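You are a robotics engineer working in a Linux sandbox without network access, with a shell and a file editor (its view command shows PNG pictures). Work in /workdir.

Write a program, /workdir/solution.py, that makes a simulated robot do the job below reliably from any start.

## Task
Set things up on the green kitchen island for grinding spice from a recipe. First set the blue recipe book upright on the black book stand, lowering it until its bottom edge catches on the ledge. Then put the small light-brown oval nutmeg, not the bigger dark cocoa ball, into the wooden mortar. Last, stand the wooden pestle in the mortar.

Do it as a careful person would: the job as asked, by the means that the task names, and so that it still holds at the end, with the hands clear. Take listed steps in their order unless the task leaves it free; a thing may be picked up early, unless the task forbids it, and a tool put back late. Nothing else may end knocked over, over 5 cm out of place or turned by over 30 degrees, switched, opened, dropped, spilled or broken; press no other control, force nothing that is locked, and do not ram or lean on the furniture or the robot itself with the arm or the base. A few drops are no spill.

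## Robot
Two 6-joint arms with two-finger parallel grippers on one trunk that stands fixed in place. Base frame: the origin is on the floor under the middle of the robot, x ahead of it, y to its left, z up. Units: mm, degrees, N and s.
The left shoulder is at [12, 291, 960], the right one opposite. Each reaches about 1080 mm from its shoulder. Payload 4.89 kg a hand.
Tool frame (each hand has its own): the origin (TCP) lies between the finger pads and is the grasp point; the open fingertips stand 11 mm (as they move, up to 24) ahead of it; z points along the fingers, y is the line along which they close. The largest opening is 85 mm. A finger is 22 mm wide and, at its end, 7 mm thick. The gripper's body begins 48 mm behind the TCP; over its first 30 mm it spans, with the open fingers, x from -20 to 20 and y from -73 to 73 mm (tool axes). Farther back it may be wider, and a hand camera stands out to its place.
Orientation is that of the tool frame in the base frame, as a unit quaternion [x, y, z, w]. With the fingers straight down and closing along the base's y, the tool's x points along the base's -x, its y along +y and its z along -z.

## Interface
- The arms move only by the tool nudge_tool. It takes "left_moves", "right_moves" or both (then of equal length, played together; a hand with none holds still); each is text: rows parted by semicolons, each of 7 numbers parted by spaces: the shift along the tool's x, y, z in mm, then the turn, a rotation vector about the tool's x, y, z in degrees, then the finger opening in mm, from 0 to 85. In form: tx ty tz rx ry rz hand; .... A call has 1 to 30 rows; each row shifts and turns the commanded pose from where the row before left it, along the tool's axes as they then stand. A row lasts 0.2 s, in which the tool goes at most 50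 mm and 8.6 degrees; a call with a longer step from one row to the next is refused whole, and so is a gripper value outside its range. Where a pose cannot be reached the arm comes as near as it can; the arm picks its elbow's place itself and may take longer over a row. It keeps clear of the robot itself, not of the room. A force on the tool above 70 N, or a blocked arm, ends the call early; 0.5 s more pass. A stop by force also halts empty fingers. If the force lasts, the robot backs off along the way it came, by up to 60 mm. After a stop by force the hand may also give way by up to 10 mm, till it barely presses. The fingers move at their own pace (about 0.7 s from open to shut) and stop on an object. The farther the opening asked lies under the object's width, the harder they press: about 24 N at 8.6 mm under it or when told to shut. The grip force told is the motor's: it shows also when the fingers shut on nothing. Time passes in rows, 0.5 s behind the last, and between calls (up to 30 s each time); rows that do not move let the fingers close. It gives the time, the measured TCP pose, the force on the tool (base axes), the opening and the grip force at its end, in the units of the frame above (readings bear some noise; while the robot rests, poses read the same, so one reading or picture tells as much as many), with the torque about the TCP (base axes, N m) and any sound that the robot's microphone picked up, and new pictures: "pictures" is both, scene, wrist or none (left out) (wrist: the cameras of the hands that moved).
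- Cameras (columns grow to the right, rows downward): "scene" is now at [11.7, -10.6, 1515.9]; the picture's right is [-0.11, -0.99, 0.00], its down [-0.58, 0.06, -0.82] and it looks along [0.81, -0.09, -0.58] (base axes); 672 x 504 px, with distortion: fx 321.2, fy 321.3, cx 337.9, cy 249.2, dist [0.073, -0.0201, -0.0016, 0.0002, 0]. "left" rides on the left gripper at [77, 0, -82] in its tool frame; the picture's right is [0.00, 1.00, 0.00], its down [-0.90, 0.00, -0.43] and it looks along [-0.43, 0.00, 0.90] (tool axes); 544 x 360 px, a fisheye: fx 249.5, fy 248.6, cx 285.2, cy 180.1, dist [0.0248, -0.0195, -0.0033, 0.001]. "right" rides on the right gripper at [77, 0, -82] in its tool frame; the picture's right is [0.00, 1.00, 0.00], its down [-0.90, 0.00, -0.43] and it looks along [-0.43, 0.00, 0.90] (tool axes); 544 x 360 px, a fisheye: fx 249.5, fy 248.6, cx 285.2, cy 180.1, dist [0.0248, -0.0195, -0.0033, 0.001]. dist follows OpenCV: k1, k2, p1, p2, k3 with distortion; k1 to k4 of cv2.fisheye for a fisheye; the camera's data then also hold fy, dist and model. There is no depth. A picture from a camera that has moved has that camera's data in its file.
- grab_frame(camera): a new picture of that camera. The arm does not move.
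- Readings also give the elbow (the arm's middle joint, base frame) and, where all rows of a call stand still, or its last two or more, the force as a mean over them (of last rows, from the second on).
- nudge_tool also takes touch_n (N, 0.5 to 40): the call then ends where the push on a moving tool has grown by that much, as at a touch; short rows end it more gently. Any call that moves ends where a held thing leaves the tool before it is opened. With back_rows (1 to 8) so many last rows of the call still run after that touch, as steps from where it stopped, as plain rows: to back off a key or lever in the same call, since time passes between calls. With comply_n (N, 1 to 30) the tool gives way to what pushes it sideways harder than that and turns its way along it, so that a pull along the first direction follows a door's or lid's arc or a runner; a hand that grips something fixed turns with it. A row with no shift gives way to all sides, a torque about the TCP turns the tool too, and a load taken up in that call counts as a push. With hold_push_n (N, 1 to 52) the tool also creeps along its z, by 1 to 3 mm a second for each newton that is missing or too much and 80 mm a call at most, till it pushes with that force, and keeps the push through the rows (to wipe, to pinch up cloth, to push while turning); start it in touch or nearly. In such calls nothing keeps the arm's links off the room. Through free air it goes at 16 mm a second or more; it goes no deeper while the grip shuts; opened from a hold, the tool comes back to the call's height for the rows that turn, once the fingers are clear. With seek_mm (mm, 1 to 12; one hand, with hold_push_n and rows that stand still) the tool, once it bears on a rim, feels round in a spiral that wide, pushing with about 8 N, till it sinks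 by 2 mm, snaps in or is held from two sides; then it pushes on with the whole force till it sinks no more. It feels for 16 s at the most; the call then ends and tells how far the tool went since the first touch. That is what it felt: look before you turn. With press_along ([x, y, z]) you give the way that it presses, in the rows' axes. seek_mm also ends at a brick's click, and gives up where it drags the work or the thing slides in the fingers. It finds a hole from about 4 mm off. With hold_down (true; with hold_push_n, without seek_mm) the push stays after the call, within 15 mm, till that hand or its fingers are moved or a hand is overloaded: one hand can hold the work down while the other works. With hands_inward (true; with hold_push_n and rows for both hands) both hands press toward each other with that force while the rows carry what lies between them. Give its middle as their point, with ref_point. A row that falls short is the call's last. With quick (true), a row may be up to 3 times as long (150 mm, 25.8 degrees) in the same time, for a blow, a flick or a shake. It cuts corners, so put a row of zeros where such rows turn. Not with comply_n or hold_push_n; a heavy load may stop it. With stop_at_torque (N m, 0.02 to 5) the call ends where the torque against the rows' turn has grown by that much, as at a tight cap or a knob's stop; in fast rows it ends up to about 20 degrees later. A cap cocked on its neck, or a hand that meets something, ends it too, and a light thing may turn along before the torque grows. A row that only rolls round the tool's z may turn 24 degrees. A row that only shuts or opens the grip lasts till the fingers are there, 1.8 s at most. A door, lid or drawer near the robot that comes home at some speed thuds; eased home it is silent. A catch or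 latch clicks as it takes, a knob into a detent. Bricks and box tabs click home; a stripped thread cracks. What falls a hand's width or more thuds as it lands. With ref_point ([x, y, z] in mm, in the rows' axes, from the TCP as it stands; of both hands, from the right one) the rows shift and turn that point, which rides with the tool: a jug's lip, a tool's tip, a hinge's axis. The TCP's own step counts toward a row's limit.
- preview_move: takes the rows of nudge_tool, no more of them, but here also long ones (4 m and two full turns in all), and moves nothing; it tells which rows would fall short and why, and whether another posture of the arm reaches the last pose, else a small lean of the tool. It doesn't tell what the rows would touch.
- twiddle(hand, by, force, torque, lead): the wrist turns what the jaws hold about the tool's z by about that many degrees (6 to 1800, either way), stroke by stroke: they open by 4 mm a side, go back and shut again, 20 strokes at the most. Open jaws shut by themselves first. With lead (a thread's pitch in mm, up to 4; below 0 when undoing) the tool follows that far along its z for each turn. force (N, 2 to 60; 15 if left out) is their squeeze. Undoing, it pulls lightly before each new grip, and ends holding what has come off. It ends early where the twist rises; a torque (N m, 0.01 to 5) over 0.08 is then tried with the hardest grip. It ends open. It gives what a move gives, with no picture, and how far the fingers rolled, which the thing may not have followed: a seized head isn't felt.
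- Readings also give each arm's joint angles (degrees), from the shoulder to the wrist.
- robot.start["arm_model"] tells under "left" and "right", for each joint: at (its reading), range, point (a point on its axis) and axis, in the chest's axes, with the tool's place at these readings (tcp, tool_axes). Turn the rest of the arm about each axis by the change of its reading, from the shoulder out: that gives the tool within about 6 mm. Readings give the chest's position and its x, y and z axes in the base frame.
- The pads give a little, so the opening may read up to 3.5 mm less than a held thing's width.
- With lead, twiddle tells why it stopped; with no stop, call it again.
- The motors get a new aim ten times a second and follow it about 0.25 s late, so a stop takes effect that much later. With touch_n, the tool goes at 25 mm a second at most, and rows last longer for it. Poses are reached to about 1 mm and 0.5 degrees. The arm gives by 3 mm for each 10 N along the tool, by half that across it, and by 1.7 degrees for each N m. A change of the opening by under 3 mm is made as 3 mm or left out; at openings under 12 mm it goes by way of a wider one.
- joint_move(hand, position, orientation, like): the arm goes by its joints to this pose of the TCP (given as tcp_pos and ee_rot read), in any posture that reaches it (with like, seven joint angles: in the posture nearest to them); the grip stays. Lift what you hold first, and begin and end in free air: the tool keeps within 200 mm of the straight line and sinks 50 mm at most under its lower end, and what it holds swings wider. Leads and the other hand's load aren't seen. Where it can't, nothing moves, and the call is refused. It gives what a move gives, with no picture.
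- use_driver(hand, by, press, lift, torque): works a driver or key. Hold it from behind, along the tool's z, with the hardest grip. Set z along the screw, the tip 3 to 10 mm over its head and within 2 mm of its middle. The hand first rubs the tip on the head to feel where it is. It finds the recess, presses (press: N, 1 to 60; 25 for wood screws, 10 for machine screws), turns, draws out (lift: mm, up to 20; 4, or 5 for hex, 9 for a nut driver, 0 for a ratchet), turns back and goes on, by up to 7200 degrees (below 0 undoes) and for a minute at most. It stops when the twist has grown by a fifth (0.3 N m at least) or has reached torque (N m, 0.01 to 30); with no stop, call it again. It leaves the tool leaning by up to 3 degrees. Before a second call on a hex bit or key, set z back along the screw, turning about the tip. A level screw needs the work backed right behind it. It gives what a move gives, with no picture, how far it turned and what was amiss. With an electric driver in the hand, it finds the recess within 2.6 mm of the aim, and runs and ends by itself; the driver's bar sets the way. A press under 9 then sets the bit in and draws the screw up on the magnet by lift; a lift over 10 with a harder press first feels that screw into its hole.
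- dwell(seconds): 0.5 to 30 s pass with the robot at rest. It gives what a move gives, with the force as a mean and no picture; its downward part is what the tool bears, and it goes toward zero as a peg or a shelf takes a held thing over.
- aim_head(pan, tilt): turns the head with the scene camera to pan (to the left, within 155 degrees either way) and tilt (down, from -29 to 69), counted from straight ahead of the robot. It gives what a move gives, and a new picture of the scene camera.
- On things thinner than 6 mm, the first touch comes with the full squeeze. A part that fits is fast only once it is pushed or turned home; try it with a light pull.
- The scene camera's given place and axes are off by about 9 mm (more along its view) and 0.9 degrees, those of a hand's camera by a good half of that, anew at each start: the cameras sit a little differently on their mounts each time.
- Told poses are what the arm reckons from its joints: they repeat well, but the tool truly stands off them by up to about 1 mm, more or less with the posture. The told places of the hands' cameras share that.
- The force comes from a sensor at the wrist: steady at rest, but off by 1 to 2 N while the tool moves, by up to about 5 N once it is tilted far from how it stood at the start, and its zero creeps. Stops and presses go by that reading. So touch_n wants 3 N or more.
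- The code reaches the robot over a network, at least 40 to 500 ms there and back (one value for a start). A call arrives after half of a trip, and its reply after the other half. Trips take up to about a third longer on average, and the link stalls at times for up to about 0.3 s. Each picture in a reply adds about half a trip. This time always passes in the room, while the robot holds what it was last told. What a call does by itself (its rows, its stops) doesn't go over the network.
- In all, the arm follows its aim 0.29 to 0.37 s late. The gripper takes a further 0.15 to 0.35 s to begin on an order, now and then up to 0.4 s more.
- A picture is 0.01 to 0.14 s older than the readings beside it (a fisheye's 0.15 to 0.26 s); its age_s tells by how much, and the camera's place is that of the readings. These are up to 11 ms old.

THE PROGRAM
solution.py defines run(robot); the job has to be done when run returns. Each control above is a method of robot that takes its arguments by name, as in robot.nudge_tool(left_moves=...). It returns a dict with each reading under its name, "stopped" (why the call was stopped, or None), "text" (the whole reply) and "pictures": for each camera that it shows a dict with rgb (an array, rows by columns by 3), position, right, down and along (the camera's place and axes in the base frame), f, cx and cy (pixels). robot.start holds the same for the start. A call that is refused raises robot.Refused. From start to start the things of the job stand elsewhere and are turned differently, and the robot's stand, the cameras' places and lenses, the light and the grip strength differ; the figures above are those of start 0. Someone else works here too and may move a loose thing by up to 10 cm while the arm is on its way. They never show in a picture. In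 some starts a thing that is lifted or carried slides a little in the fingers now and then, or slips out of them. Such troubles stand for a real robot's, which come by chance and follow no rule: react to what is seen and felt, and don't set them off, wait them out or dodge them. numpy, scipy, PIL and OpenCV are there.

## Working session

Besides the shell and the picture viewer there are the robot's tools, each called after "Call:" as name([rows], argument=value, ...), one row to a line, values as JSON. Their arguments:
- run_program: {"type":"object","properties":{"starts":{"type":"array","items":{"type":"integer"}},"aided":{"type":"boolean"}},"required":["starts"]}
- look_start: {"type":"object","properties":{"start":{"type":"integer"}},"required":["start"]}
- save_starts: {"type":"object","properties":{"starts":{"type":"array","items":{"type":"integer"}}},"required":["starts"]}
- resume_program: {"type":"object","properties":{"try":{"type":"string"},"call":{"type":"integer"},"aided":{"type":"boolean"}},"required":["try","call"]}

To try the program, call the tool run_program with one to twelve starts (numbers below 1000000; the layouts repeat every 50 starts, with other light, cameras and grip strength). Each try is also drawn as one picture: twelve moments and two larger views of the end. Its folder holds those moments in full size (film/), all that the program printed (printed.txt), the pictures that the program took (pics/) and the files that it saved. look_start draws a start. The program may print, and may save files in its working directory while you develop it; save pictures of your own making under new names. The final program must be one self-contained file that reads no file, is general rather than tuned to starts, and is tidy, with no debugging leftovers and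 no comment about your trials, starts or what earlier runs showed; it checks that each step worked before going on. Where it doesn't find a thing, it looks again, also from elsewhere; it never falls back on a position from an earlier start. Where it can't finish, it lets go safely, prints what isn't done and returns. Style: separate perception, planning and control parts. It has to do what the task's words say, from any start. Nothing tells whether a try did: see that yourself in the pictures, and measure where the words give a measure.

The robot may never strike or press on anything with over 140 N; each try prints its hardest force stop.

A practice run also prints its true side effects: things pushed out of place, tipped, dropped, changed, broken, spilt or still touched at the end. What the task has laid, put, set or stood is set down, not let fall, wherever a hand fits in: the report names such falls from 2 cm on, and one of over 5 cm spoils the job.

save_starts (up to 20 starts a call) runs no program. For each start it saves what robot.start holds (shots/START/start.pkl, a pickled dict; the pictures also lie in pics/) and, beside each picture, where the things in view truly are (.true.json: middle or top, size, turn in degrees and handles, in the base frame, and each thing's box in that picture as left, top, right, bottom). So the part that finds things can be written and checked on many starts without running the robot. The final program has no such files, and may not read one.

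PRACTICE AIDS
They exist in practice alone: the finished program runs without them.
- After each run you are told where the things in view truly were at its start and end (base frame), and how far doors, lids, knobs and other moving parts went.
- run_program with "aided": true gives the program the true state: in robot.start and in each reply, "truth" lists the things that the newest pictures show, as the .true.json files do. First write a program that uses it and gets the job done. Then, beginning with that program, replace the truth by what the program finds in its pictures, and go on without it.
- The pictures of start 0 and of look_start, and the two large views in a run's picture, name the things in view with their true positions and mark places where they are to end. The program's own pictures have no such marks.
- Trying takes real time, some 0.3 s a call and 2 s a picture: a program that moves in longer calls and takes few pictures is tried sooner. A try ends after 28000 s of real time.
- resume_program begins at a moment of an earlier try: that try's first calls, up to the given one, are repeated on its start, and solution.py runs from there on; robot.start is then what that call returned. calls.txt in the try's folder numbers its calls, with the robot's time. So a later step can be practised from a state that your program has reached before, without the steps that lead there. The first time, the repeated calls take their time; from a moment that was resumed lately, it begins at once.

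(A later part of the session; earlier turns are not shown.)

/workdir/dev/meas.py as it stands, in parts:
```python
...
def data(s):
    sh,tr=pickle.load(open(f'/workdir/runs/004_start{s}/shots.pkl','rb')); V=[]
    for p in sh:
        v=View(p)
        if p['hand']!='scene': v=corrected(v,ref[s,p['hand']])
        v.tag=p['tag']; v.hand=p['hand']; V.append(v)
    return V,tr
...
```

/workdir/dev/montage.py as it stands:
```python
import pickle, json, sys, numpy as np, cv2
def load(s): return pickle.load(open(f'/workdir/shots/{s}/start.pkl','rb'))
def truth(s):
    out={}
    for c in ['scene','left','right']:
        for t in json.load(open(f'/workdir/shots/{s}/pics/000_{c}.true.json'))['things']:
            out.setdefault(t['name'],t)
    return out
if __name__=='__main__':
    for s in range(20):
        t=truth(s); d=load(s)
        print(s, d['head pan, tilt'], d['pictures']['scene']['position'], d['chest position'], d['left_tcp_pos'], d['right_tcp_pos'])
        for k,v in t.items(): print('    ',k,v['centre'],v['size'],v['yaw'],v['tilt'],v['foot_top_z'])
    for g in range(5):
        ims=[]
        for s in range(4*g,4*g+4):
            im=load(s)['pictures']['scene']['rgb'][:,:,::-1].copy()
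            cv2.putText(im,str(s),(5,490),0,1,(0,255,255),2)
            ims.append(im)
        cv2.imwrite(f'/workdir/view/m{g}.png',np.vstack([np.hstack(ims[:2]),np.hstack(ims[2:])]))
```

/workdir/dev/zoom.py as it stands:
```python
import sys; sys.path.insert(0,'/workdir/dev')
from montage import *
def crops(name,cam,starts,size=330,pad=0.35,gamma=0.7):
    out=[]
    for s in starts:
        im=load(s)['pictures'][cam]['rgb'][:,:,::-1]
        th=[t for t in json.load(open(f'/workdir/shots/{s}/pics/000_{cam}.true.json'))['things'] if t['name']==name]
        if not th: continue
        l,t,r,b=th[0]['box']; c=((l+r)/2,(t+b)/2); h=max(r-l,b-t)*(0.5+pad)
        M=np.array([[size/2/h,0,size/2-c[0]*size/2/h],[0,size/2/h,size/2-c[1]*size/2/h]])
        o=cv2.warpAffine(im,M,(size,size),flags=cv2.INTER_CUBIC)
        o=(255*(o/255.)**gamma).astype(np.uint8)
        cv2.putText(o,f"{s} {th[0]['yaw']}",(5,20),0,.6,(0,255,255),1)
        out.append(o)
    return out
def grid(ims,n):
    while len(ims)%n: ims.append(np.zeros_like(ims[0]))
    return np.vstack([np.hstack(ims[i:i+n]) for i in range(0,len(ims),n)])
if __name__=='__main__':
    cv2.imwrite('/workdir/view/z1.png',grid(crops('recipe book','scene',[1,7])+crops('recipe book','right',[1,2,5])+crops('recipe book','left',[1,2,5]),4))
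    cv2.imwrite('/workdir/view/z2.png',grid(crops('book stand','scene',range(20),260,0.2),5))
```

```bash
cd /workdir; cat dev/fing.py dev/fing2.py dev/fing3.py dev/shapefit.py dev/reach2.py dev/showshots.py
```

```text
import sys; sys.path.insert(0,'/workdir/dev')
from he import *
ref=pickle.load(open('/workdir/dev/refcal.pkl','rb'))
D={}
for s in (2,4,5,18,30):
    sh,tr=pickle.load(open(f'/workdir/runs/004_start{s}/shots.pkl','rb'))
    for h in SIDE:
        P=[p for p in sh if p['hand']==h]
        C=np.array([np.linalg.inv(p['tool'])@pose(View(p).R,View(p).p) for p in P])
        v=View(P[0]); v.p=C[:,:3,3].mean(0); v.R=Rotation.from_matrix(C[:,:3,:3]).mean().as_matrix()
        v.all=[p['rgb'] for p in P]; v.rgb=np.median(v.all,0).astype(np.float32); D[s,h]=v
        if __name__=='__main__': print(s,h,v.p.round(2),C[:,:3,3].std(0).round(2),Rotation.from_matrix(CAM[:3,:3].T@C[:,:3,:3]).as_rotvec(degrees=True).mean(0).round(2),Rotation.from_matrix(CAM[:3,:3].T@C[:,:3,:3]).as_rotvec(degrees=True).std(0).round(2))
if __name__=='__main__':
    ims=[]
    for k in [(2,'left'),(4,'left'),(18,'left'),(30,'left'),(2,'right'),(30,'right')]:
        v=corrected(D[k],ref[k]); im=(255*(v.rgb[190:,20:290,::-1]/255)**.55).astype(np.uint8); o=cv2.resize(im,None,fx=2.5,fy=2.5,interpolation=cv2.INTER_CUBIC)
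        for P in [(11,-42.65,11),(-11,-42.65,11),(11,-49.65,11),(11,-42.65,-26.5),(-11,-42.65,-26.5),(11,-49.65,-26.5)]:
            u=(v.project(P)-[20,190]+.5)*2.5; cv2.circle(o,tuple(int(a) for a in u),2,(0,0,255),-1)
        ims.append(o)
    cv2.imwrite('/workdir/view/a.png',grid(ims,2))
import sys; sys.path.insert(0,'/workdir/dev')
from fing import *
from scipy.sparse import lil_matrix
v0=corrected(D[2,'left'],ref[2,'left'])
def bp(u,x):
    d=v0.rays(np.array(u)/2.5-.5+[20,190]); return v0.p+d*(x-v0.p[0])/d[0]
# dark side on the right of the direction in the picture
init=[((419,73),(438,74),11,11),((446,86),(461,136),8,-9),((461,158),(420,278),-11,-11),((106,364),(163,246),11,11),((394,318),(448,415),19,19),((318,415),(298,356),19,19),
((234,237),(264,235),7,7),((190,218),(208,218),11,11),((284,212),(304,206),19,19),((548,373),(603,376),20,20),((476,414),(530,394),20,20),((394,102),(411,78),11,11),((322,192),(352,140),6,6)]
SEG=np.array([[bp(a,xa),bp(b,xb)] for a,b,xa,xb in init]); NS=[4,6,12,12,10,6,4,2,2,6,5,3,6]
def pts(SEG):
    P=[];T=[];I=[]
    for i,((a,b),n) in enumerate(zip(SEG,NS)):
        p=a+(b-a)*((np.arange(n)+.5)/n)[:,None]; t=np.tile(unit(b-a),(n,1))
        P+=[p,p*[1,-1,1]]; T+=[t,-t*[1,-1,1]]; I+=[i]*(2*n)
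    return np.vstack(P),np.vstack(T),np.array(I)
def normals(v,P,T):
    uv=v.project(P); d=v.project(P+.1*T)-uv; d/=np.linalg.norm(d,axis=-1,keepdims=True); return uv,np.stack([d[...,1],-d[...,0]],-1)
def samp(im,uv):
    return cv2.remap(im,uv[...,0].astype(np.float32),uv[...,1].astype(np.float32),cv2.INTER_LINEAR,borderMode=cv2.BORDER_REPLICATE)
def coarse(v,P,T):
    g=cv2.GaussianBlur(np.log(v.rgb.mean(2)+15).astype(np.float32),(0,0),1.5)
    S=np.stack(np.meshgrid(np.arange(-13,13.1,1),np.arange(-13,13.1,1),np.arange(-24,24.1,2)),-1).reshape(-1,3)
    uv,n=normals(v,P[None,::2]-(S@v.R.T)[:,None],T[None,::2])
    sc=np.clip(samp(g,uv+2*n)-samp(g,uv-2*n),-.1,.35)*(uv[...,1]<357)
    return np.r_[S[sc.sum(1).argmax()],0,0,0]
def measure(v,P,T,L):
    g=cv2.GaussianBlur(v.rgb.mean(2).astype(np.float32),(0,0),.7)
    uv,n=normals(v,P,T); k=np.arange(-L-1,L+1.01,.25); pr=samp(g,uv[:,None]+k[None,:,None]*n[:,None])
    gr=pr[:,8:]-pr[:,:-8]; k=k[4:-4]; gr=cv2.GaussianBlur(gr,(0,0),2,sigmaY=1e-3); j=gr.argmax(1); m=gr.max(1); ok=(j>0)&(j<len(k)-1)&(m>6)&(uv[:,1]<356)&(np.hypot(*(uv-v.c).T)<268)
    j=j.clip(1,len(k)-2); r=np.arange(len(j)); off=k[j]+.25*(gr[r,j+1]-gr[r,j-1])/(2*(2*gr[r,j]-gr[r,j+1]-gr[r,j-1])+1e-6)
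    return uv+n*off.clip(-L,L)[:,None],n,ok*np.minimum(1,m/15)
SD=np.array([4,4,8,.35,.35,.35])
def fit(v,P,T,x=None):
    x=coarse(v,P,T) if x is None else x
    for L in (4,3,2):
        m,n,w=measure(corrected(v,x),P,T,L)
        x=least_squares(lambda x:np.r_[w*((corrected(v,x).project(P)-m)*n).sum(1),x/SD*.5],x,loss='cauchy',f_scale=L*.2).x
    return x
if __name__=='__main__':
    V=[(D[k],ref[k]) for k in D]
    for s in range(0,40,2):
        d=load(s)
        for h in SIDE:
            v=View(d['pictures'][h]); T=pose(Rotation.from_quat(d[h+'_ee_rot']).as_matrix(),d[h+'_tcp_pos']); C=np.linalg.inv(T)@pose(v.R,v.p); v.R=C[:3,:3]; v.p=C[:3,3]; V.append((v,None))
    P,T,I=pts(SEG); X=np.array([r if r is not None else fit(v,P,T) for v,r in V]); S0=SEG.copy()
    for it in range(4):
        P,T,I=pts(SEG); M=[measure(corrected(v,x),P,T,4 if it<1 else 2) for (v,r),x in zip(V,X)]
        ray=(S0-v0.p)/np.linalg.norm(S0-v0.p,axis=-1,keepdims=True); tan=(S0[:,1]-S0[:,0])[:,None]; tan=tan/np.linalg.norm(tan,axis=-1,keepdims=True)
        ns=SEG.size; npt=len(P)
        def res(z):
            S=z[:ns].reshape(SEG.shape); P=pts(S)[0]; out=[]
            for (v,r),x,(m,n,w) in zip(V,z[ns:].reshape(-1,6),M):
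                out.append(w*((corrected(v,x).project(P)-m)*n).sum(1)*(1 if r is not None else .6)); out.append(x/SD*.3 if r is None else (x-r)/[.5,.5,1.5,.07,.07,.07]*.3)
            out.append(((S-S0)/5*.3).ravel())
            return np.concatenate(out)
        J=lil_matrix((len(V)*(npt+6)+ns,ns+6*len(V))); J[:,:ns]=1
        for i in range(len(V)): J[i*(npt+6):(i+1)*(npt+6),ns+6*i:ns+6*i+6]=1
        r=least_squares(res,np.r_[SEG.ravel(),X.ravel()],jac_sparsity=J,loss='soft_l1',f_scale=.3,max_nfev=25,x_scale='jac')
        SEG=r.x[:ns].reshape(SEG.shape); X=r.x[ns:].reshape(-1,6)
    e=r.fun[:-ns].reshape(len(V),-1)[:10,:npt]
    for i,s in enumerate(SEG): print(s.round(1).tolist(),np.median(abs(e[:,I==i][e[:,I==i]!=0])).round(2))
    print('mean',X.mean(0).round(2),'sd',X.std(0).round(2))
    pickle.dump(SEG,open('/workdir/dev/seg.pkl','wb'))
    P,T,I=pts(SEG)
    for k in D:
        x=fit(D[k],P,T); v=copy.copy(D[k]); v.rgb=np.median(v.all[:3],0); y=fit(v,P,T); v.rgb=v.all[0].astype(np.float32); z=fit(v,P,T)
        print(k,(x-ref[k]).round(2),(y-x).round(2),(z-x).round(2))
import sys; sys.path.insert(0,'/workdir/dev')
import fing2
from fing2 import *
def build(z):
    w,yi,yo,zt,z2,y3=z[:6]
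    S=[[(w,-yo+1.5,zt),(w,-yi-1.5,zt)],[(w-2,-yi,z2),(-w+2,-yi,z2)],[(-w,-y3,5),(-w,-y3,-24)],[(w,-yo,-2),(w,-yo,6)]]
    x,a,b=z[6:9]; S.append([(x,a,-66),(x,b,-47)])
    x,a,b,c,d=z[9:14]; S.append([(x,a,-52),(x,b,-62)]); S.append([(x,c,-64),(x,d,-57)])
    x,a,b=z[14:17]; S.append([(x,-68,a),(x,-63,b)])
    x,a=z[17:19]; S.append([(x,-15,a),(x,-9,a)])
    return np.array(S,float)
z0=np.array([10.5,42.3,49,7.5,7.7,42.3, 12,-70.5,-73, 19,-27.5,-19,-32.4,-38.3, 8,-37.2,-35.4, 12,-50.3])
fing2.NS[:]=[4,8,12,4,12,10,5,3,5]
V=[(D[k],ref[k]) for k in D]
for s in range(0,40):
    d=load(s)
    for h in SIDE:
        v=View(d['pictures'][h]); T=pose(Rotation.from_quat(d[h+'_ee_rot']).as_matrix(),d[h+'_tcp_pos']); C=np.linalg.inv(T)@pose(v.R,v.p); v.R=C[:3,:3]; v.p=C[:3,3]; V.append((v,None))
P,T,I=pts(build(z0)); X=np.array([r if r is not None else fit(v,P,T) for v,r in V]); z=z0.copy()
for it in range(4):
    P,T,I=pts(build(z)); M=[measure(corrected(v,x),P,T,4 if it<1 else 2) for (v,r),x in zip(V,X)]
    keep=[i for i in range(len(V)) if it==0 or i<10 or np.mean((M[i][2]>.5)&(abs(((corrected(V[i][0],X[i]).project(P)-M[i][0])*M[i][1]).sum(1))<.6))>.65]
    V=[V[i] for i in keep]; X=X[keep]; M=[M[i] for i in keep]
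    ns=len(z); npt=len(P)
    def res(y):
        P=pts(build(y[:ns]))[0]; out=[]
        for (v,r),x,(m,n,w) in zip(V,y[ns:].reshape(-1,6),M):
            out.append(w*((corrected(v,x).project(P)-m)*n).sum(1)*(1 if r is not None else .6)); out.append(x/SD*.3 if r is None else (x-r)/[.5,.5,1.5,.07,.07,.07]*.6)
        out.append(((y[:ns]-z0)/3*.3))
        return np.concatenate(out)
    J=lil_matrix((len(V)*(npt+6)+ns,ns+6*len(V))); J[:,:ns]=1
    for i in range(len(V)): J[i*(npt+6):(i+1)*(npt+6),ns+6*i:ns+6*i+6]=1
    r=least_squares(res,np.r_[z,X.ravel()],jac_sparsity=J,loss='soft_l1',f_scale=.3,max_nfev=25,x_scale='jac')
    z=r.x[:ns]; X=r.x[ns:].reshape(-1,6)
SEG=build(z); e=r.fun[:-ns].reshape(len(V),-1)[:10,:npt]
for i,s in enumerate(SEG): print(s.round(2).tolist(),np.median(abs(e[:,I==i][e[:,I==i]!=0])).round(2))
print(len(V),'mean',X.mean(0).round(2),'sd',X.std(0).round(2))
pickle.dump(SEG,open('/workdir/dev/seg.pkl','wb'))
P,T,I=pts(SEG)
for k in D:
    x=fit(D[k],P,T); v=copy.copy(D[k]); v.rgb=np.mean(v.all[:3],0); y=fit(v,P,T)
    a,b=corrected(v,y),corrected(v,ref[k]); Q=np.array([0,0,220.]); 
    print(k,(x-ref[k]).round(2),(y-ref[k]).round(2),'at 300',((Q-a.p)@a.R-(Q-b.p)@b.R).round(1))
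import sys; sys.path.insert(0,'/workdir/dev')
from meas import *
from scipy.spatial import ConvexHull
def app(T,P): return np.asarray(P,float)@T[:3,:3].T+T[:3,3]
class Solid:
    def __init__(s,P):
        s.P=np.asarray(P,float); h=ConvexHull(s.P); s.pl=h.equations; s.c=s.P.mean(0)
        E=[(i,j,*np.delete(h.simplices[i],k)) for i in range(len(s.pl)) for k,j in enumerate(h.neighbors[i]) if j>i]
        s.E=np.array(E)
    def hit(s,eye,D):
        den=D@s.pl[:,:3].T; t=-(s.pl[:,:3]@eye+s.pl[:,3])/np.where(abs(den)<1e-9,1e-9,den)
        a=np.where(den<0,t,-1e9).max(1); b=np.where(den>=0,t,1e9).min(1); return np.where((a<b)&(b>0),a,np.inf)
def outline(solids,eye,step=6):
    out=[]
    for i,s in enumerate(solids):
        f=s.pl[:,:3]@eye+s.pl[:,3]>0
        for _,_,a,b in s.E[f[s.E[:,0]]!=f[s.E[:,1]]]:
            A,B=s.P[a],s.P[b]; n=max(1,round(np.linalg.norm(B-A)/step)); m=unit(np.cross(B-A,A-eye)); m*=np.sign(m@(A-s.c))
            for t in (np.arange(n)+.5)/n: out.append((*(A+(B-A)*t),*m,i,a,b,t))
    o=np.array(out); D=o[:,:3]+1.5*o[:,3:6]-eye
    return o[np.all([np.isinf(s.hit(eye,D)) for s in solids],0)]
def bx(lo,hi,T=np.eye(4)): return app(T,[[x,y,z] for x in (lo[0],hi[0]) for y in (lo[1],hi[1]) for z in (lo[2],hi[2])])
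def samp(im,uv): return cv2.remap(im,uv[...,0].astype(np.float32),uv[...,1].astype(np.float32),cv2.INTER_LINEAR)
FM=np.zeros((360,544),np.uint8); cv2.circle(FM,(285,180),262,1,-1); FM[-3:]=0; FM[:3]=0
cv2.fillPoly(FM,[np.array([[30,360],[50,270],[150,205],[215,205],[205,315],[365,315],[355,205],[415,205],[520,270],[544,360]])],0)
def meas(v,P,m,L):
    d=np.linalg.norm(P-v.p,axis=1)/v.f[0]; k=np.arange(-L-1,L+1.01,.25)
    uv=v.project(P[:,None]+(d[:,None]*k)[...,None]*m[:,None]); pr=samp(cv2.GaussianBlur(np.sqrt(v.rgb.astype(np.float32)),(0,0),.7),uv)
    dc=pr[:,8:]-pr[:,:-8]; g=np.sqrt((dc**2).sum(2)+8*(dc[...,0]-dc[...,1])**2); k=k[4:-4]; j=g.argmax(1); ok=(j>0)&(j<len(k)-1)&(g.max(1)>1)&(samp(FM,v.project(P)[None])[0]>0)
    r=P+(d*k[j])[:,None]*m-v.p; r/=np.linalg.norm(r,axis=1,keepdims=True); n=m-r*(m*r).sum(1,keepdims=True)
    return n/d[:,None]*ok[:,None]
def fitshape(build,z0,sd,obs,possd=(1,1,.5)):
    """obs: list of (T, views); each has own x,y,yaw offset"""
    y=np.r_[z0,np.zeros(3*len(obs))]; n=len(z0); S=np.r_[sd,np.tile(possd,len(obs))]; y0=y.copy()
    def Ts(y): return [T@pose(rot(UP,a[2]),[a[0],a[1],0]) for (T,_),a in zip(obs,y[n:].reshape(-1,3))]
    for L in (6,4,3,2,2):
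        sol=[Solid(p) for p in build(y[:n])]; M=[]
        for i,T in enumerate(Ts(y)):
            for v in obs[i][1]:
                o=outline(sol,app(np.linalg.inv(T),v.p)); M.append((i,v,o,meas(v,app(T,o[:,:3]),o[:,3:6]@T[:3,:3].T,L)))
        def res(y):
            B=build(y[:n]); off=np.cumsum([0]+[len(b) for b in B]); B=np.vstack(B); TT=Ts(y); out=[(y-y0)/S*1.5]
            for i,v,o,N in M:
                b=off[o[:,6].astype(int)]; P=B[b+o[:,7].astype(int)]*(1-o[:,9:])+B[b+o[:,8].astype(int)]*o[:,9:]
                out.append(((app(TT[i],P)-v.p)*N).sum(1))
            return np.concatenate(out)
        r=least_squares(res,y,loss='soft_l1',f_scale=L*.15,max_nfev=15); y=r.x
    print(y[:n].round(1).tolist(),y[n:].reshape(-1,3).round(1).tolist(),np.median(abs(r.fun[r.fun!=0])).round(2))
    return y[:n],Ts(y)
def lathe(prof,n=32,ph=0):
    a=np.radians(ph)+np.arange(n)*2*np.pi/n; ring=lambda z,r:np.c_[r*np.cos(a),r*np.sin(a),np.full(n,z)]
    return [np.vstack([ring(*p),ring(*q)]) for p,q in zip(prof,prof[1:])]
if __name__=='__main__':
    DD={s:data(s) for s in (4,5,18,30)}
    def stand(z):
        bt,lt,lh,py,pt,pl,pw,an,lw=z
        return [bx((-90,-60,0),(90,60,bt)),bx((-lw,-60,0),(lw,-60+lt,lh)),bx((-pw,0,0),(pw,pt,pl),pose(rot([1,0,0],-an),[0,py,8]))]
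    obs=[(pose(rot(UP,tr['book stand']['yaw']),[*tr['book stand']['centre'][:2],940]),[v for v in V if v.tag in('stand','cal')]) for V,tr in DD.values()]
    z,_=fitshape(stand,[8,6,30,-14,6,204,85,18,90],[3]*9,obs)
    Z=[0,8,18,28,36,48,62,78,92,99,105]
    mort=lambda z:lathe(list(zip(Z,z)))
    obs=[(pose(np.eye(3),[*tr['wooden mortar']['centre'][:2],940]),[v for v in V if v.tag in('mortar','pestle','cal','stand')]) for V,tr in DD.values()]
    z,_=fitshape(mort,[48,54,54,46,46,56,64,69,72,72,69],[5]*11,obs)
    ims=[]
    for s in (5,30):
        V,tr=DD[s]; c=np.array(tr['wooden mortar']['centre']); T=pose(np.eye(3),[*c[:2],940]); sol=[Solid(p) for p in mort(z)]
        for v in V:
            if v.tag=='mortar': ims.append(zoom(v,c,100,[app(T,outline(sol,app(np.linalg.inv(T),v.p))[:,:3])],400,.5))
        for v in V:
            if v.tag=='pestle': ims.append(zoom(v,np.array(tr['pestle']['centre']),110,[],400))
        ims.append(zoom([v for v in V if v.tag=='stand'][-2],c,100,[],400,.5))
    cv2.imwrite('/workdir/view/a.png',grid(ims,4))
from reach import *
for s in range(40):
    t=truth(s); B=pose(rot(UP,-90)@rot([1,0,0],-30),t['recipe book']['centre']); st=t['book stand']; row=''
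    for h,L in (('right',[(-90,68),(-75,65),(-60,60),(-60,30),(-45,60),(-45,0),(-30,0),(0,0),(30,0),(45,0),(60,-60),(90,-68)]),('left',[(-90,68),(-60,60),(-45,0),(0,0),(30,0),(45,0),(45,-60),(60,-30),(60,-60),(75,-65),(90,-68)])):
      for phi,a in L:
        c=''
        for cs in (1,-1):
            G=grasp(phi,a,cs)
            B2=pose(rot(UP,-90)@rot([1,0,0],-10),np.array(t['recipe book']['centre'])+[-60,0,180])
            pick=ok(h,B@G); pick2=ok(h,B2@G)
            pl=[all(ok(h,place(st,19,l)@G,flip=f) for l in (0,30)) for f in (1,-1)]
            c+=(('#' if pick2 else 'l') if pick else 'p') if pl[0] else '.'
        row+=c+' '
      row+='| '
    print('%2d'%s,row,st['centre'][:2],st['yaw'])
import sys; sys.path.insert(0,'/workdir/dev')
from zoom import *
sh=pickle.load(open(sys.argv[1]+'/shots.pkl','rb')); idx=eval(sys.argv[2]); ims=[]
for i in idx:
    p=sh[i]; im=cv2.resize((255*(p['rgb'][:,:,::-1]/255)**.8).astype(np.uint8),(480,318),interpolation=cv2.INTER_AREA); cv2.putText(im,f"{i} {p['hand']} {p['tag']}",(5,20),0,.6,(0,255,255),2); ims.append(im)
cv2.imwrite('/workdir/view/a.png',grid(ims,3)); print([(i,p['hand'],p['tag']) for i,p in enumerate(sh)])
```

View /workdir/start0/pics/000_scene.png

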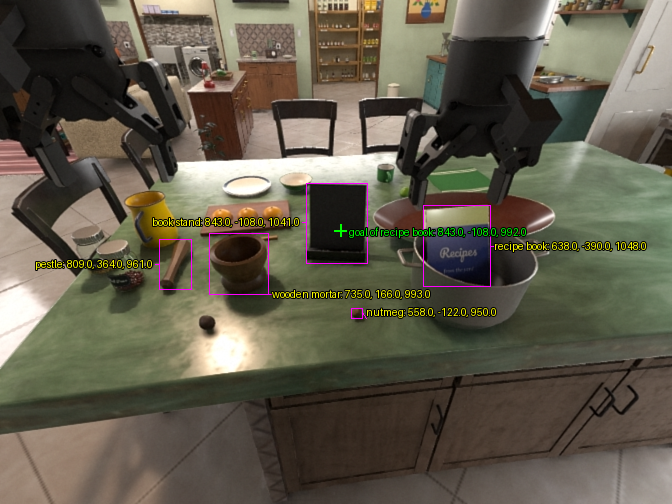

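```bash
cd /workdir; python3 dev/montage.py | head -60; python3 - <<'E'
import sys; sys.path.insert(0,'dev')
from montage import *
for s in range(40):
    t=truth(s); d=load(s)
    print(s, d['head pan, tilt'], round(d['pictures']['scene']['f']), *[(k[:6],t[k]['centre'][:2],t[k]['yaw']) for k in ('recipe book','book stand','wooden mortar','nutmeg') if k in t])
E
```

```text
0 [-6.2, 35.4] [  11.7  -10.6 1515.9] [-0.2, 0.1, 959.9] [349.4, 168.9, 1408.2] [338.0, -190.3, 1365.3]
     recipe book [638.0, -390.0, 1048.0] [160.0, 86.0, 224.0] -90.0 12 [930.0, 1166.0]
     book stand [843.0, -108.0, 1041.0] [180.0, 120.0, 202.0] -101.0 0 [940.0, 1142.0]
     nutmeg [558.0, -122.0, 950.0] [29.0, 20.0, 21.0] 120.0 0 [940.0, 961.0]
     wooden mortar [735.0, 166.0, 993.0] [144.0, 144.0, 105.0] 107.0 0 [940.0, 1045.0]
     pestle [809.0, 364.0, 961.0] [200.0, 46.0, 46.0] -180.0 9 [931.0, 990.0]
1 [-0.1, 35.3] [ 1.2400e+01 -2.0000e-01  1.5161e+03] [-0.1, 0.1, 959.9] [327.5, 208.6, 1393.3] [352.5, -161.8, 1365.0]
     recipe book [638.0, -340.0, 1048.0] [160.0, 86.0, 224.0] -90.0 12 [930.0, 1166.0]
     book stand [848.0, 0.0, 1041.0] [180.0, 120.0, 202.0] -155.0 0 [940.0, 1142.0]
     nutmeg [613.0, -27.0, 950.0] [29.0, 20.0, 21.0] -88.0 0 [940.0, 961.0]
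     wooden mortar [742.0, 206.0, 993.0] [144.0, 144.0, 105.0] 90.0 0 [940.0, 1045.0]
     pestle [809.0, 413.0, 961.0] [200.0, 46.0, 46.0] -180.0 9 [931.0, 990.0]
2 [-7.2, 31.5] [  14.   -12.6 1522.7] [0.1, -0.0, 960.0] [350.0, 167.6, 1365.3] [372.2, -107.1, 1365.3]
     recipe book [638.0, -390.0, 1048.0] [160.0, 86.0, 224.0] -90.0 12 [930.0, 1166.0]
     book stand [696.0, -73.0, 1041.0] [180.0, 120.0, 202.0] -49.0 0 [940.0, 1142.0]
     nutmeg [510.0, 307.0, 950.0] [29.0, 20.0, 21.0] 47.0 0 [940.0, 961.0]
     wooden mortar [768.0, 196.0, 993.0] [144.0, 144.0, 105.0] 57.0 0 [940.0, 1045.0]
     pestle [809.0, 363.0, 961.0] [200.0, 46.0, 46.0] -180.0 9 [931.0, 990.0]
3 [-4.9, 37.7] [  10.2   -8.3 1512. ] [0.1, 0.1, 959.9] [335.7, 194.8, 1364.7] [381.2, -72.8, 1365.0]
     recipe book [638.0, -340.0, 1048.0] [160.0, 86.0, 224.0] -90.0 12 [930.0, 1166.0]
     book stand [725.0, -18.0, 1041.0] [180.0, 120.0, 202.0] -100.0 0 [940.0, 1142.0]
     nutmeg [494.0, 337.0, 950.0] [29.0, 20.0, 21.0] 81.0 0 [940.0, 961.0]
     wooden mortar [701.0, 231.0, 993.0] [144.0, 144.0, 105.0] -143.0 0 [940.0, 1045.0]
     pestle [809.0, 414.0, 961.0] [200.0, 46.0, 46.0] -180.0 9 [931.0, 990.0]
4 [-9.2, 28.5] [  15.   -16.4 1528.1] [0.0, 0.0, 960.1] [338.1, 189.9, 1365.2] [364.9, -132.5, 1411.5]
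     recipe book [688.0, -340.0, 1048.0] [160.0, 86.0, 224.0] -90.0 12 [930.0, 1166.0]
     book stand [879.0, -11.0, 1041.0] [180.0, 120.0, 202.0] 32.0 0 [940.0, 1142.0]
     nutmeg [705.0, 169.0, 950.0] [29.0, 20.0, 21.0] -143.0 0 [940.0, 961.0]
     wooden mortar [839.0, 262.0, 993.0] [144.0, 144.0, 105.0] 66.0 0 [940.0, 1045.0]
     pestle [859.0, 413.0, 961.0] [200.0, 46.0, 46.0] -180.0 9 [931.0, 990.0]
5 [0.4, 36.6] [1.260e+01 6.000e-01 1.513e+03] [-0.0, -0.1, 959.9] [341.1, 185.6, 1364.9] [376.3, -94.2, 1385.6]
     recipe book [638.0, -340.0, 1048.0] [160.0, 86.0, 224.0] -90.0 12 [930.0, 1166.0]
     book stand [770.0, 17.0, 1041.0] [180.0, 120.0, 202.0] 161.0 0 [940.0, 1142.0]
     nutmeg [582.0, 102.0, 950.0] [29.0, 20.0, 21.0] -62.0 0 [940.0, 961.0]
     wooden mortar [811.0, 269.0, 993.0] [144.0, 144.0, 105.0] 5.0 0 [940.0, 1045.0]
     pestle [809.0, 414.0, 961.0] [200.0, 46.0, 46.0] -180.0 9 [931.0, 990.0]
6 [-5.2, 43.1] [   5.8   -8.3 1503.1] [0.0, -0.0, 960.0] [342.4, 183.4, 1364.7] [378.8, -82.4, 1365.3]
     recipe book [638.0, -340.0, 1048.0] [160.0, 86.0, 224.0] -90.0 12 [930.0, 1166.0]
     book stand [762.0, -51.0, 1041.0] [180.0, 120.0, 202.0] -30.0 0 [940.0, 1142.0]
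     nutmeg [444.0, 134.0, 950.0] [29.0, 20.0, 21.0] -101.0 0 [940.0, 961.0]
     wooden mortar [702.0, 277.0, 993.0] [144.0, 144.0, 105.0] 98.0 0 [940.0, 1045.0]
     pestle [809.0, 413.0, 961.0] [200.0, 46.0, 46.0] -180.0 9 [931.0, 990.0]
7 [3.9, 32.1] [  14.1    6.7 1521.5] [-0.1, -0.1, 959.9] [340.6, 186.0, 1417.0] [372.3, -109.2, 1364.7]
     recipe book [688.0, -290.0, 1048.0] [160.0, 86.0, 224.0] -90.0 12 [930.0, 1166.0]
     book stand [853.0, 61.0, 1041.0] [180.0, 120.0, 202.0] -37.0 0 [940.0, 1142.0]
     nutmeg [689.0, 247.0, 950.0] [29.0, 20.0, 21.0] 44.0 0 [940.0, 961.0]
     wooden mortar [848.0, 285.0, 993.0] [144.0, 144.0, 105.0] -73.0 0 [940.0, 1045.0]
     pestle [859.0, 463.0, 961.0] [200.0, 46.0, 46.0] -180.0 9 [931.0, 990.0]
8 [-0.1, 43.4] [ 5.9000e+00 -2.0000e-01  1.5026e+03] [-0.0, -0.2, 959.9] [316.4, 224.9, 1391.9] [380.8, -73.8, 1364.3]
     recipe book [638.0, -340.0, 1048.0] [160.0, 86.0, 224.0] -90.0 12 [930.0, 1166.0]
     book stand [786.0, 18.0, 1041.0] [180.0, 120.0, 202.0] 14.0 0 [940.0, 1142.0]
     nutmeg [446.0, 116.0, 950.0] [29.0, 20.0, 21.0] -125.0 0 [940.0, 961.0]
     wooden mortar [756.0, 247.0, 993.0] [144.0, 144.0, 105.0] -69.0 0 [940.0, 1045.0]
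     pestle [809.0, 414.0, 961.0] [200.0, 46.0, 46.0] -180.0 9 [931.0, 990.0]
9 [-0.6, 34.9] [ 1.2600e+01 -1.0000e+00  1.5168e+03] [-0.1, -0.0, 960.1] [366.7, 301.1, 1401.4] [377.9, -87.7, 1364.3]
     recipe book [688.0, -340.0, 1048.0] [160.0, 86.0, 224.0] -90.0 12 [930.0, 1166.0]
     book stand [846.0, 3.0, 1041.0] [180.0, 120.0, 202.0] 33.0 0 [940.0, 1142.0]
     nutmeg [704.0, 375.0, 950.0] [29.0, 20.0, 21.0] -54.0 0 [940.0, 961.0]
     wooden mortar [844.0, 297.0, 993.0] [144.0, 144.0, 105.0] -91.0 0 [940.0, 1045.0]
     pestle [859.0, 413.0, 961.0] [200.0, 46.0, 46.0] -180.0 9 [931.0, 990.0]
0 [-6.2, 35.4] 321 ('recipe', [638.0, -390.0], -90.0) ('book s', [843.0, -108.0], -101.0) ('wooden', [735.0, 166.0], 107.0) ('nutmeg', [558.0, -122.0], 120.0)
1 [-0.1, 35.3] 324 ('recipe', [638.0, -340.0], -90.0) ('book s', [848.0, 0.0], -155.0) ('wooden', [742.0, 206.0], 90.0) ('nutmeg', [613.0, -27.0], -88.0)
2 [-7.2, 31.5] 339 ('recipe', [638.0, -390.0], -90.0) ('book s', [696.0, -73.0], -49.0) ('wooden', [768.0, 196.0], 57.0) ('nutmeg', [510.0, 307.0], 47.0)
3 [-4.9, 37.7] 266 ('recipe', [638.0, -340.0], -90.0) ('book s', [725.0, -18.0], -100.0) ('wooden', [701.0, 231.0], -143.0) ('nutmeg', [494.0, 337.0], 81.0)
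4 [-9.2, 28.5] 254 ('recipe', [688.0, -340.0], -90.0) ('book s', [879.0, -11.0], 32.0) ('wooden', [839.0, 262.0], 66.0) ('nutmeg', [705.0, 169.0], -143.0)
5 [0.4, 36.6] 306 ('recipe', [638.0, -340.0], -90.0) ('book s', [770.0, 17.0], 161.0) ('wooden', [811.0, 269.0], 5.0) ('nutmeg', [582.0, 102.0], -62.0)
6 [-5.2, 43.1] 277 ('recipe', [638.0, -340.0], -90.0) ('book s', [762.0, -51.0], -30.0) ('wooden', [702.0, 277.0], 98.0) ('nutmeg', [444.0, 134.0], -101.0)
7 [3.9, 32.1] 287 ('recipe', [688.0, -290.0], -90.0) ('book s', [853.0, 61.0], -37.0) ('wooden', [848.0, 285.0], -73.0) ('nutmeg', [689.0, 247.0], 44.0)
8 [-0.1, 43.4] 261 ('recipe', [638.0, -340.0], -90.0) ('book s', [786.0, 18.0], 14.0) ('wooden', [756.0, 247.0], -69.0) ('nutmeg', [446.0, 116.0], -125.0)
9 [-0.6, 34.9] 275 ('recipe', [688.0, -340.0], -90.0) ('book s', [846.0, 3.0], 33.0) ('wooden', [844.0, 297.0], -91.0) ('nutmeg', [704.0, 375.0], -54.0)
10 [-3.5, 30.2] 340 ('recipe', [588.0, -340.0], -90.0) ('book s', [796.0, -70.0], 5.0) ('wooden', [676.0, 201.0], 41.0) ('nutmeg', [577.0, -48.0], 73.0)
11 [3.5, 37.5] 318 ('recipe', [688.0, -290.0], -90.0) ('book s', [850.0, 50.0], 168.0) ('wooden', [831.0, 278.0], 73.0) ('nutmeg', [626.0, 5.0], 49.0)
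12 [-1.5, 28.5] 327 ('recipe', [688.0, -340.0], -90.0) ('book s', [903.0, -6.0], -176.0) ('wooden', [841.0, 293.0], -92.0) ('nutmeg', [528.0, 136.0], -108.0)
13 [-8.6, 40.0] 280 ('recipe', [638.0, -390.0], -90.0) ('book s', [798.0, -31.0], -161.0) ('wooden', [708.0, 149.0], -99.0) ('nutmeg', [471.0, 115.0], -125.0)
14 [-8.2, 27.6] 253 ('recipe', [588.0, -390.0], -90.0) ('book s', [822.0, -109.0], -155.0) ('wooden', [704.0, 132.0], -22.0) ('nutmeg', [502.0, 342.0], 66.0)
15 [1.1, 26.1] 285 ('recipe', [588.0, -290.0], -90.0) ('book s', [828.0, 40.0], 172.0) ('wooden', [669.0, 324.0], -3.0) ('nutmeg', [579.0, 99.0], -131.0)
16 [-6.1, 29.7] 331 ('recipe', [688.0, -340.0], -90.0) ('book s', [1010.0, -56.0], 93.0) ('wooden', [801.0, -4.0], -143.0) ('nutmeg', [499.0, 164.0], 107.0)
17 [2.3, 29.0] 331 ('recipe', [638.0, -290.0], -90.0) ('book s', [892.0, -2.0], -8.0) ('wooden', [717.0, 198.0], 67.0) ('nutmeg', [609.0, 10.0], -57.0)
18 [-5.7, 38.1] 330 ('recipe', [588.0, -340.0], -90.0) ('book s', [762.0, -61.0], 73.0) ('wooden', [704.0, 219.0], 38.0) ('nutmeg', [462.0, 269.0], 180.0)
19 [-5.3, 40.9] 279 ('recipe', [588.0, -390.0], -90.0) ('book s', [808.0, -90.0], -105.0) ('wooden', [661.0, 150.0], 45.0) ('nutmeg', [412.0, 81.0], -84.0)
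20 [2.1, 36.3] 335 ('recipe', [638.0, -290.0], -90.0) ('book s', [908.0, 15.0], 142.0) ('wooden', [761.0, 232.0], 70.0) ('nutmeg', [619.0, 423.0], -157.0)
21 [-0.7, 34.4] 336 ('recipe', [638.0, -340.0], -90.0) ('book s', [772.0, -34.0], -112.0) ('wooden', [803.0, 167.0], 4.0) ('nutmeg', [639.0, 312.0], 127.0)
22 [-3.3, 37.1] 308 ('recipe', [638.0, -390.0], -90.0) ('book s', [866.0, -38.0], 103.0) ('wooden', [769.0, 207.0], -132.0) ('nutmeg', [502.0, 42.0], 142.0)
23 [1.8, 32.8] 281 ('recipe', [638.0, -340.0], -90.0) ('book s', [719.0, -53.0], 158.0) ('wooden', [762.0, 250.0], 87.0) ('nutmeg', [621.0, 214.0], 28.0)
24 [-2.6, 34.6] 307 ('recipe', [638.0, -390.0], -90.0) ('book s', [852.0, -102.0], -46.0) ('wooden', [758.0, 113.0], -27.0) ('nutmeg', [477.0, 32.0], -54.0)
25 [0.9, 32.4] 335 ('recipe', [588.0, -290.0], -90.0) ('book s', [824.0, -26.0], 3.0) ('wooden', [707.0, 273.0], 32.0) ('nutmeg', [424.0, 197.0], 61.0)
26 [1.7, 40.6] 249 ('recipe', [588.0, -340.0], -90.0) ('book s', [741.0, -66.0], 180.0) ('wooden', [719.0, 110.0], 173.0) ('nutmeg', [453.0, 68.0], 151.0)
27 [0.9, 24.4] 307 ('recipe', [638.0, -340.0], -90.0) ('book s', [925.0, -37.0], -118.0) ('wooden', [721.0, 173.0], 164.0) ('nutmeg', [625.0, -6.0], 68.0)
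28 [-4.9, 37.4] 342 ('recipe', [588.0, -390.0], -90.0) ('book s', [764.0, -95.0], -28.0) ('wooden', [721.0, 95.0], 98.0) ('nutmeg', [467.0, 8.0], 162.0)
29 [0.4, 33.0] 299 ('recipe', [588.0, -340.0], -90.0) ('book s', [791.0, -1.0], 50.0) ('wooden', [662.0, 244.0], -143.0) ('nutmeg', [619.0, 98.0], 23.0)
30 [-5.9, 41.5] 282 ('recipe', [588.0, -340.0], -90.0) ('book s', [647.0, -6.0], -133.0) ('wooden', [687.0, 210.0], 12.0) ('nutmeg', [407.0, -14.0], -53.0)
31 [3.8, 42.4] 273 ('recipe', [588.0, -290.0], -90.0) ('book s', [821.0, 46.0], 171.0) ('wooden', [665.0, 294.0], -43.0) ('nutmeg', [414.0, 46.0], -68.0)
32 [-2.7, 38.3] 276 ('recipe', [638.0, -340.0], -90.0) ('book s', [808.0, -13.0], 35.0) ('wooden', [780.0, 200.0], 90.0) ('nutmeg', [678.0, 170.0], -125.0)
33 [-1.2, 35.3] 301 ('recipe', [638.0, -340.0], -90.0) ('book s', [862.0, -2.0], -100.0) ('wooden', [771.0, 262.0], -100.0) ('nutmeg', [522.0, 115.0], 16.0)
34 [-6.4, 37.9] 286 ('recipe', [638.0, -340.0], -90.0) ('book s', [859.0, -13.0], 80.0) ('wooden', [729.0, 253.0], -107.0) ('nutmeg', [588.0, 92.0], 98.0)
35 [-3.4, 24.1] 266 ('recipe', [638.0, -290.0], -90.0) ('book s', [851.0, 36.0], -1.0) ('wooden', [741.0, 309.0], 45.0) ('nutmeg', [663.0, -2.0], 29.0)
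36 [-9.4, 34.5] 266 ('recipe', [688.0, -390.0], -90.0) ('book s', [842.0, -99.0], -78.0) ('wooden', [788.0, 167.0], 108.0) ('nutmeg', [647.0, -134.0], -132.0)
37 [-1.9, 40.3] 342 ('recipe', [588.0, -340.0], -90.0) ('book s', [783.0, -50.0], 97.0) ('wooden', [689.0, 241.0], -29.0) ('nutmeg', [429.0, 333.0], 174.0)
38 [-1.7, 30.5] 259 ('recipe', [638.0, -340.0], -90.0) ('book s', [731.0, 0.0], -118.0) ('wooden', [768.0, 266.0], 35.0) ('nutmeg', [483.0, 212.0], 107.0)
39 [-2.4, 32.1] 335 ('recipe', [638.0, -340.0], -90.0) ('book s', [840.0, -51.0], -118.0) ('wooden', [702.0, 230.0], -159.0) ('nutmeg', [595.0, -33.0], -104.0)Exception ignored on flushing sys.stdout:
BrokenPipeError: [Errno 32] Broken pipe
```

```bash
cd /workdir; python3 dev/showshots.py runs/006_start15 "range(12)"; cp view/a.png view/b.png; python3 - <<'E'
import sys; sys.path.insert(0,'dev')
from meas import *
V,tr=data(18)
ims=[]
for v in V:
    im=cv2.resize(v.rgb[:,:,::-1],(408,270),interpolation=cv2.INTER_AREA); cv2.putText(im,v.hand+' '+v.tag,(5,20),0,.6,(0,255,255),2); ims.append(im)
print(len(ims))
cv2.imwrite('view/a.png',grid(ims[:24],4))
E
```

```text
[(0, 'right', 'pre'), (1, 'right', 'held'), (2, 'left', 'held'), (3, 'left', 'held'), (4, 'scene', 'held'), (5, 'left', 'hover'), (6, 'right', 'hover'), (7, 'scene', 'hover'), (8, 'left', 'down'), (9, 'left', 'open'), (10, 'left', 'done'), (11, 'right', 'done'), (12, 'left', 'nut'), (13, 'left', 'nutheld'), (14, 'left', 'overmortar'), (15, 'left', 'in'), (16, 'left', 'nutdone'), (17, 'left', 'pes'), (18, 'left', 'pesheld'), (19, 'right', 'pesheld'), (20, 'left', 'pesover'), (21, 'right', 'pesover'), (22, 'left', 'pesin'), (23, 'right', 'pesin'), (24, 'right', 'pesopen'), (25, 'left', 'end'), (26, 'right', 'end')]
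23
```

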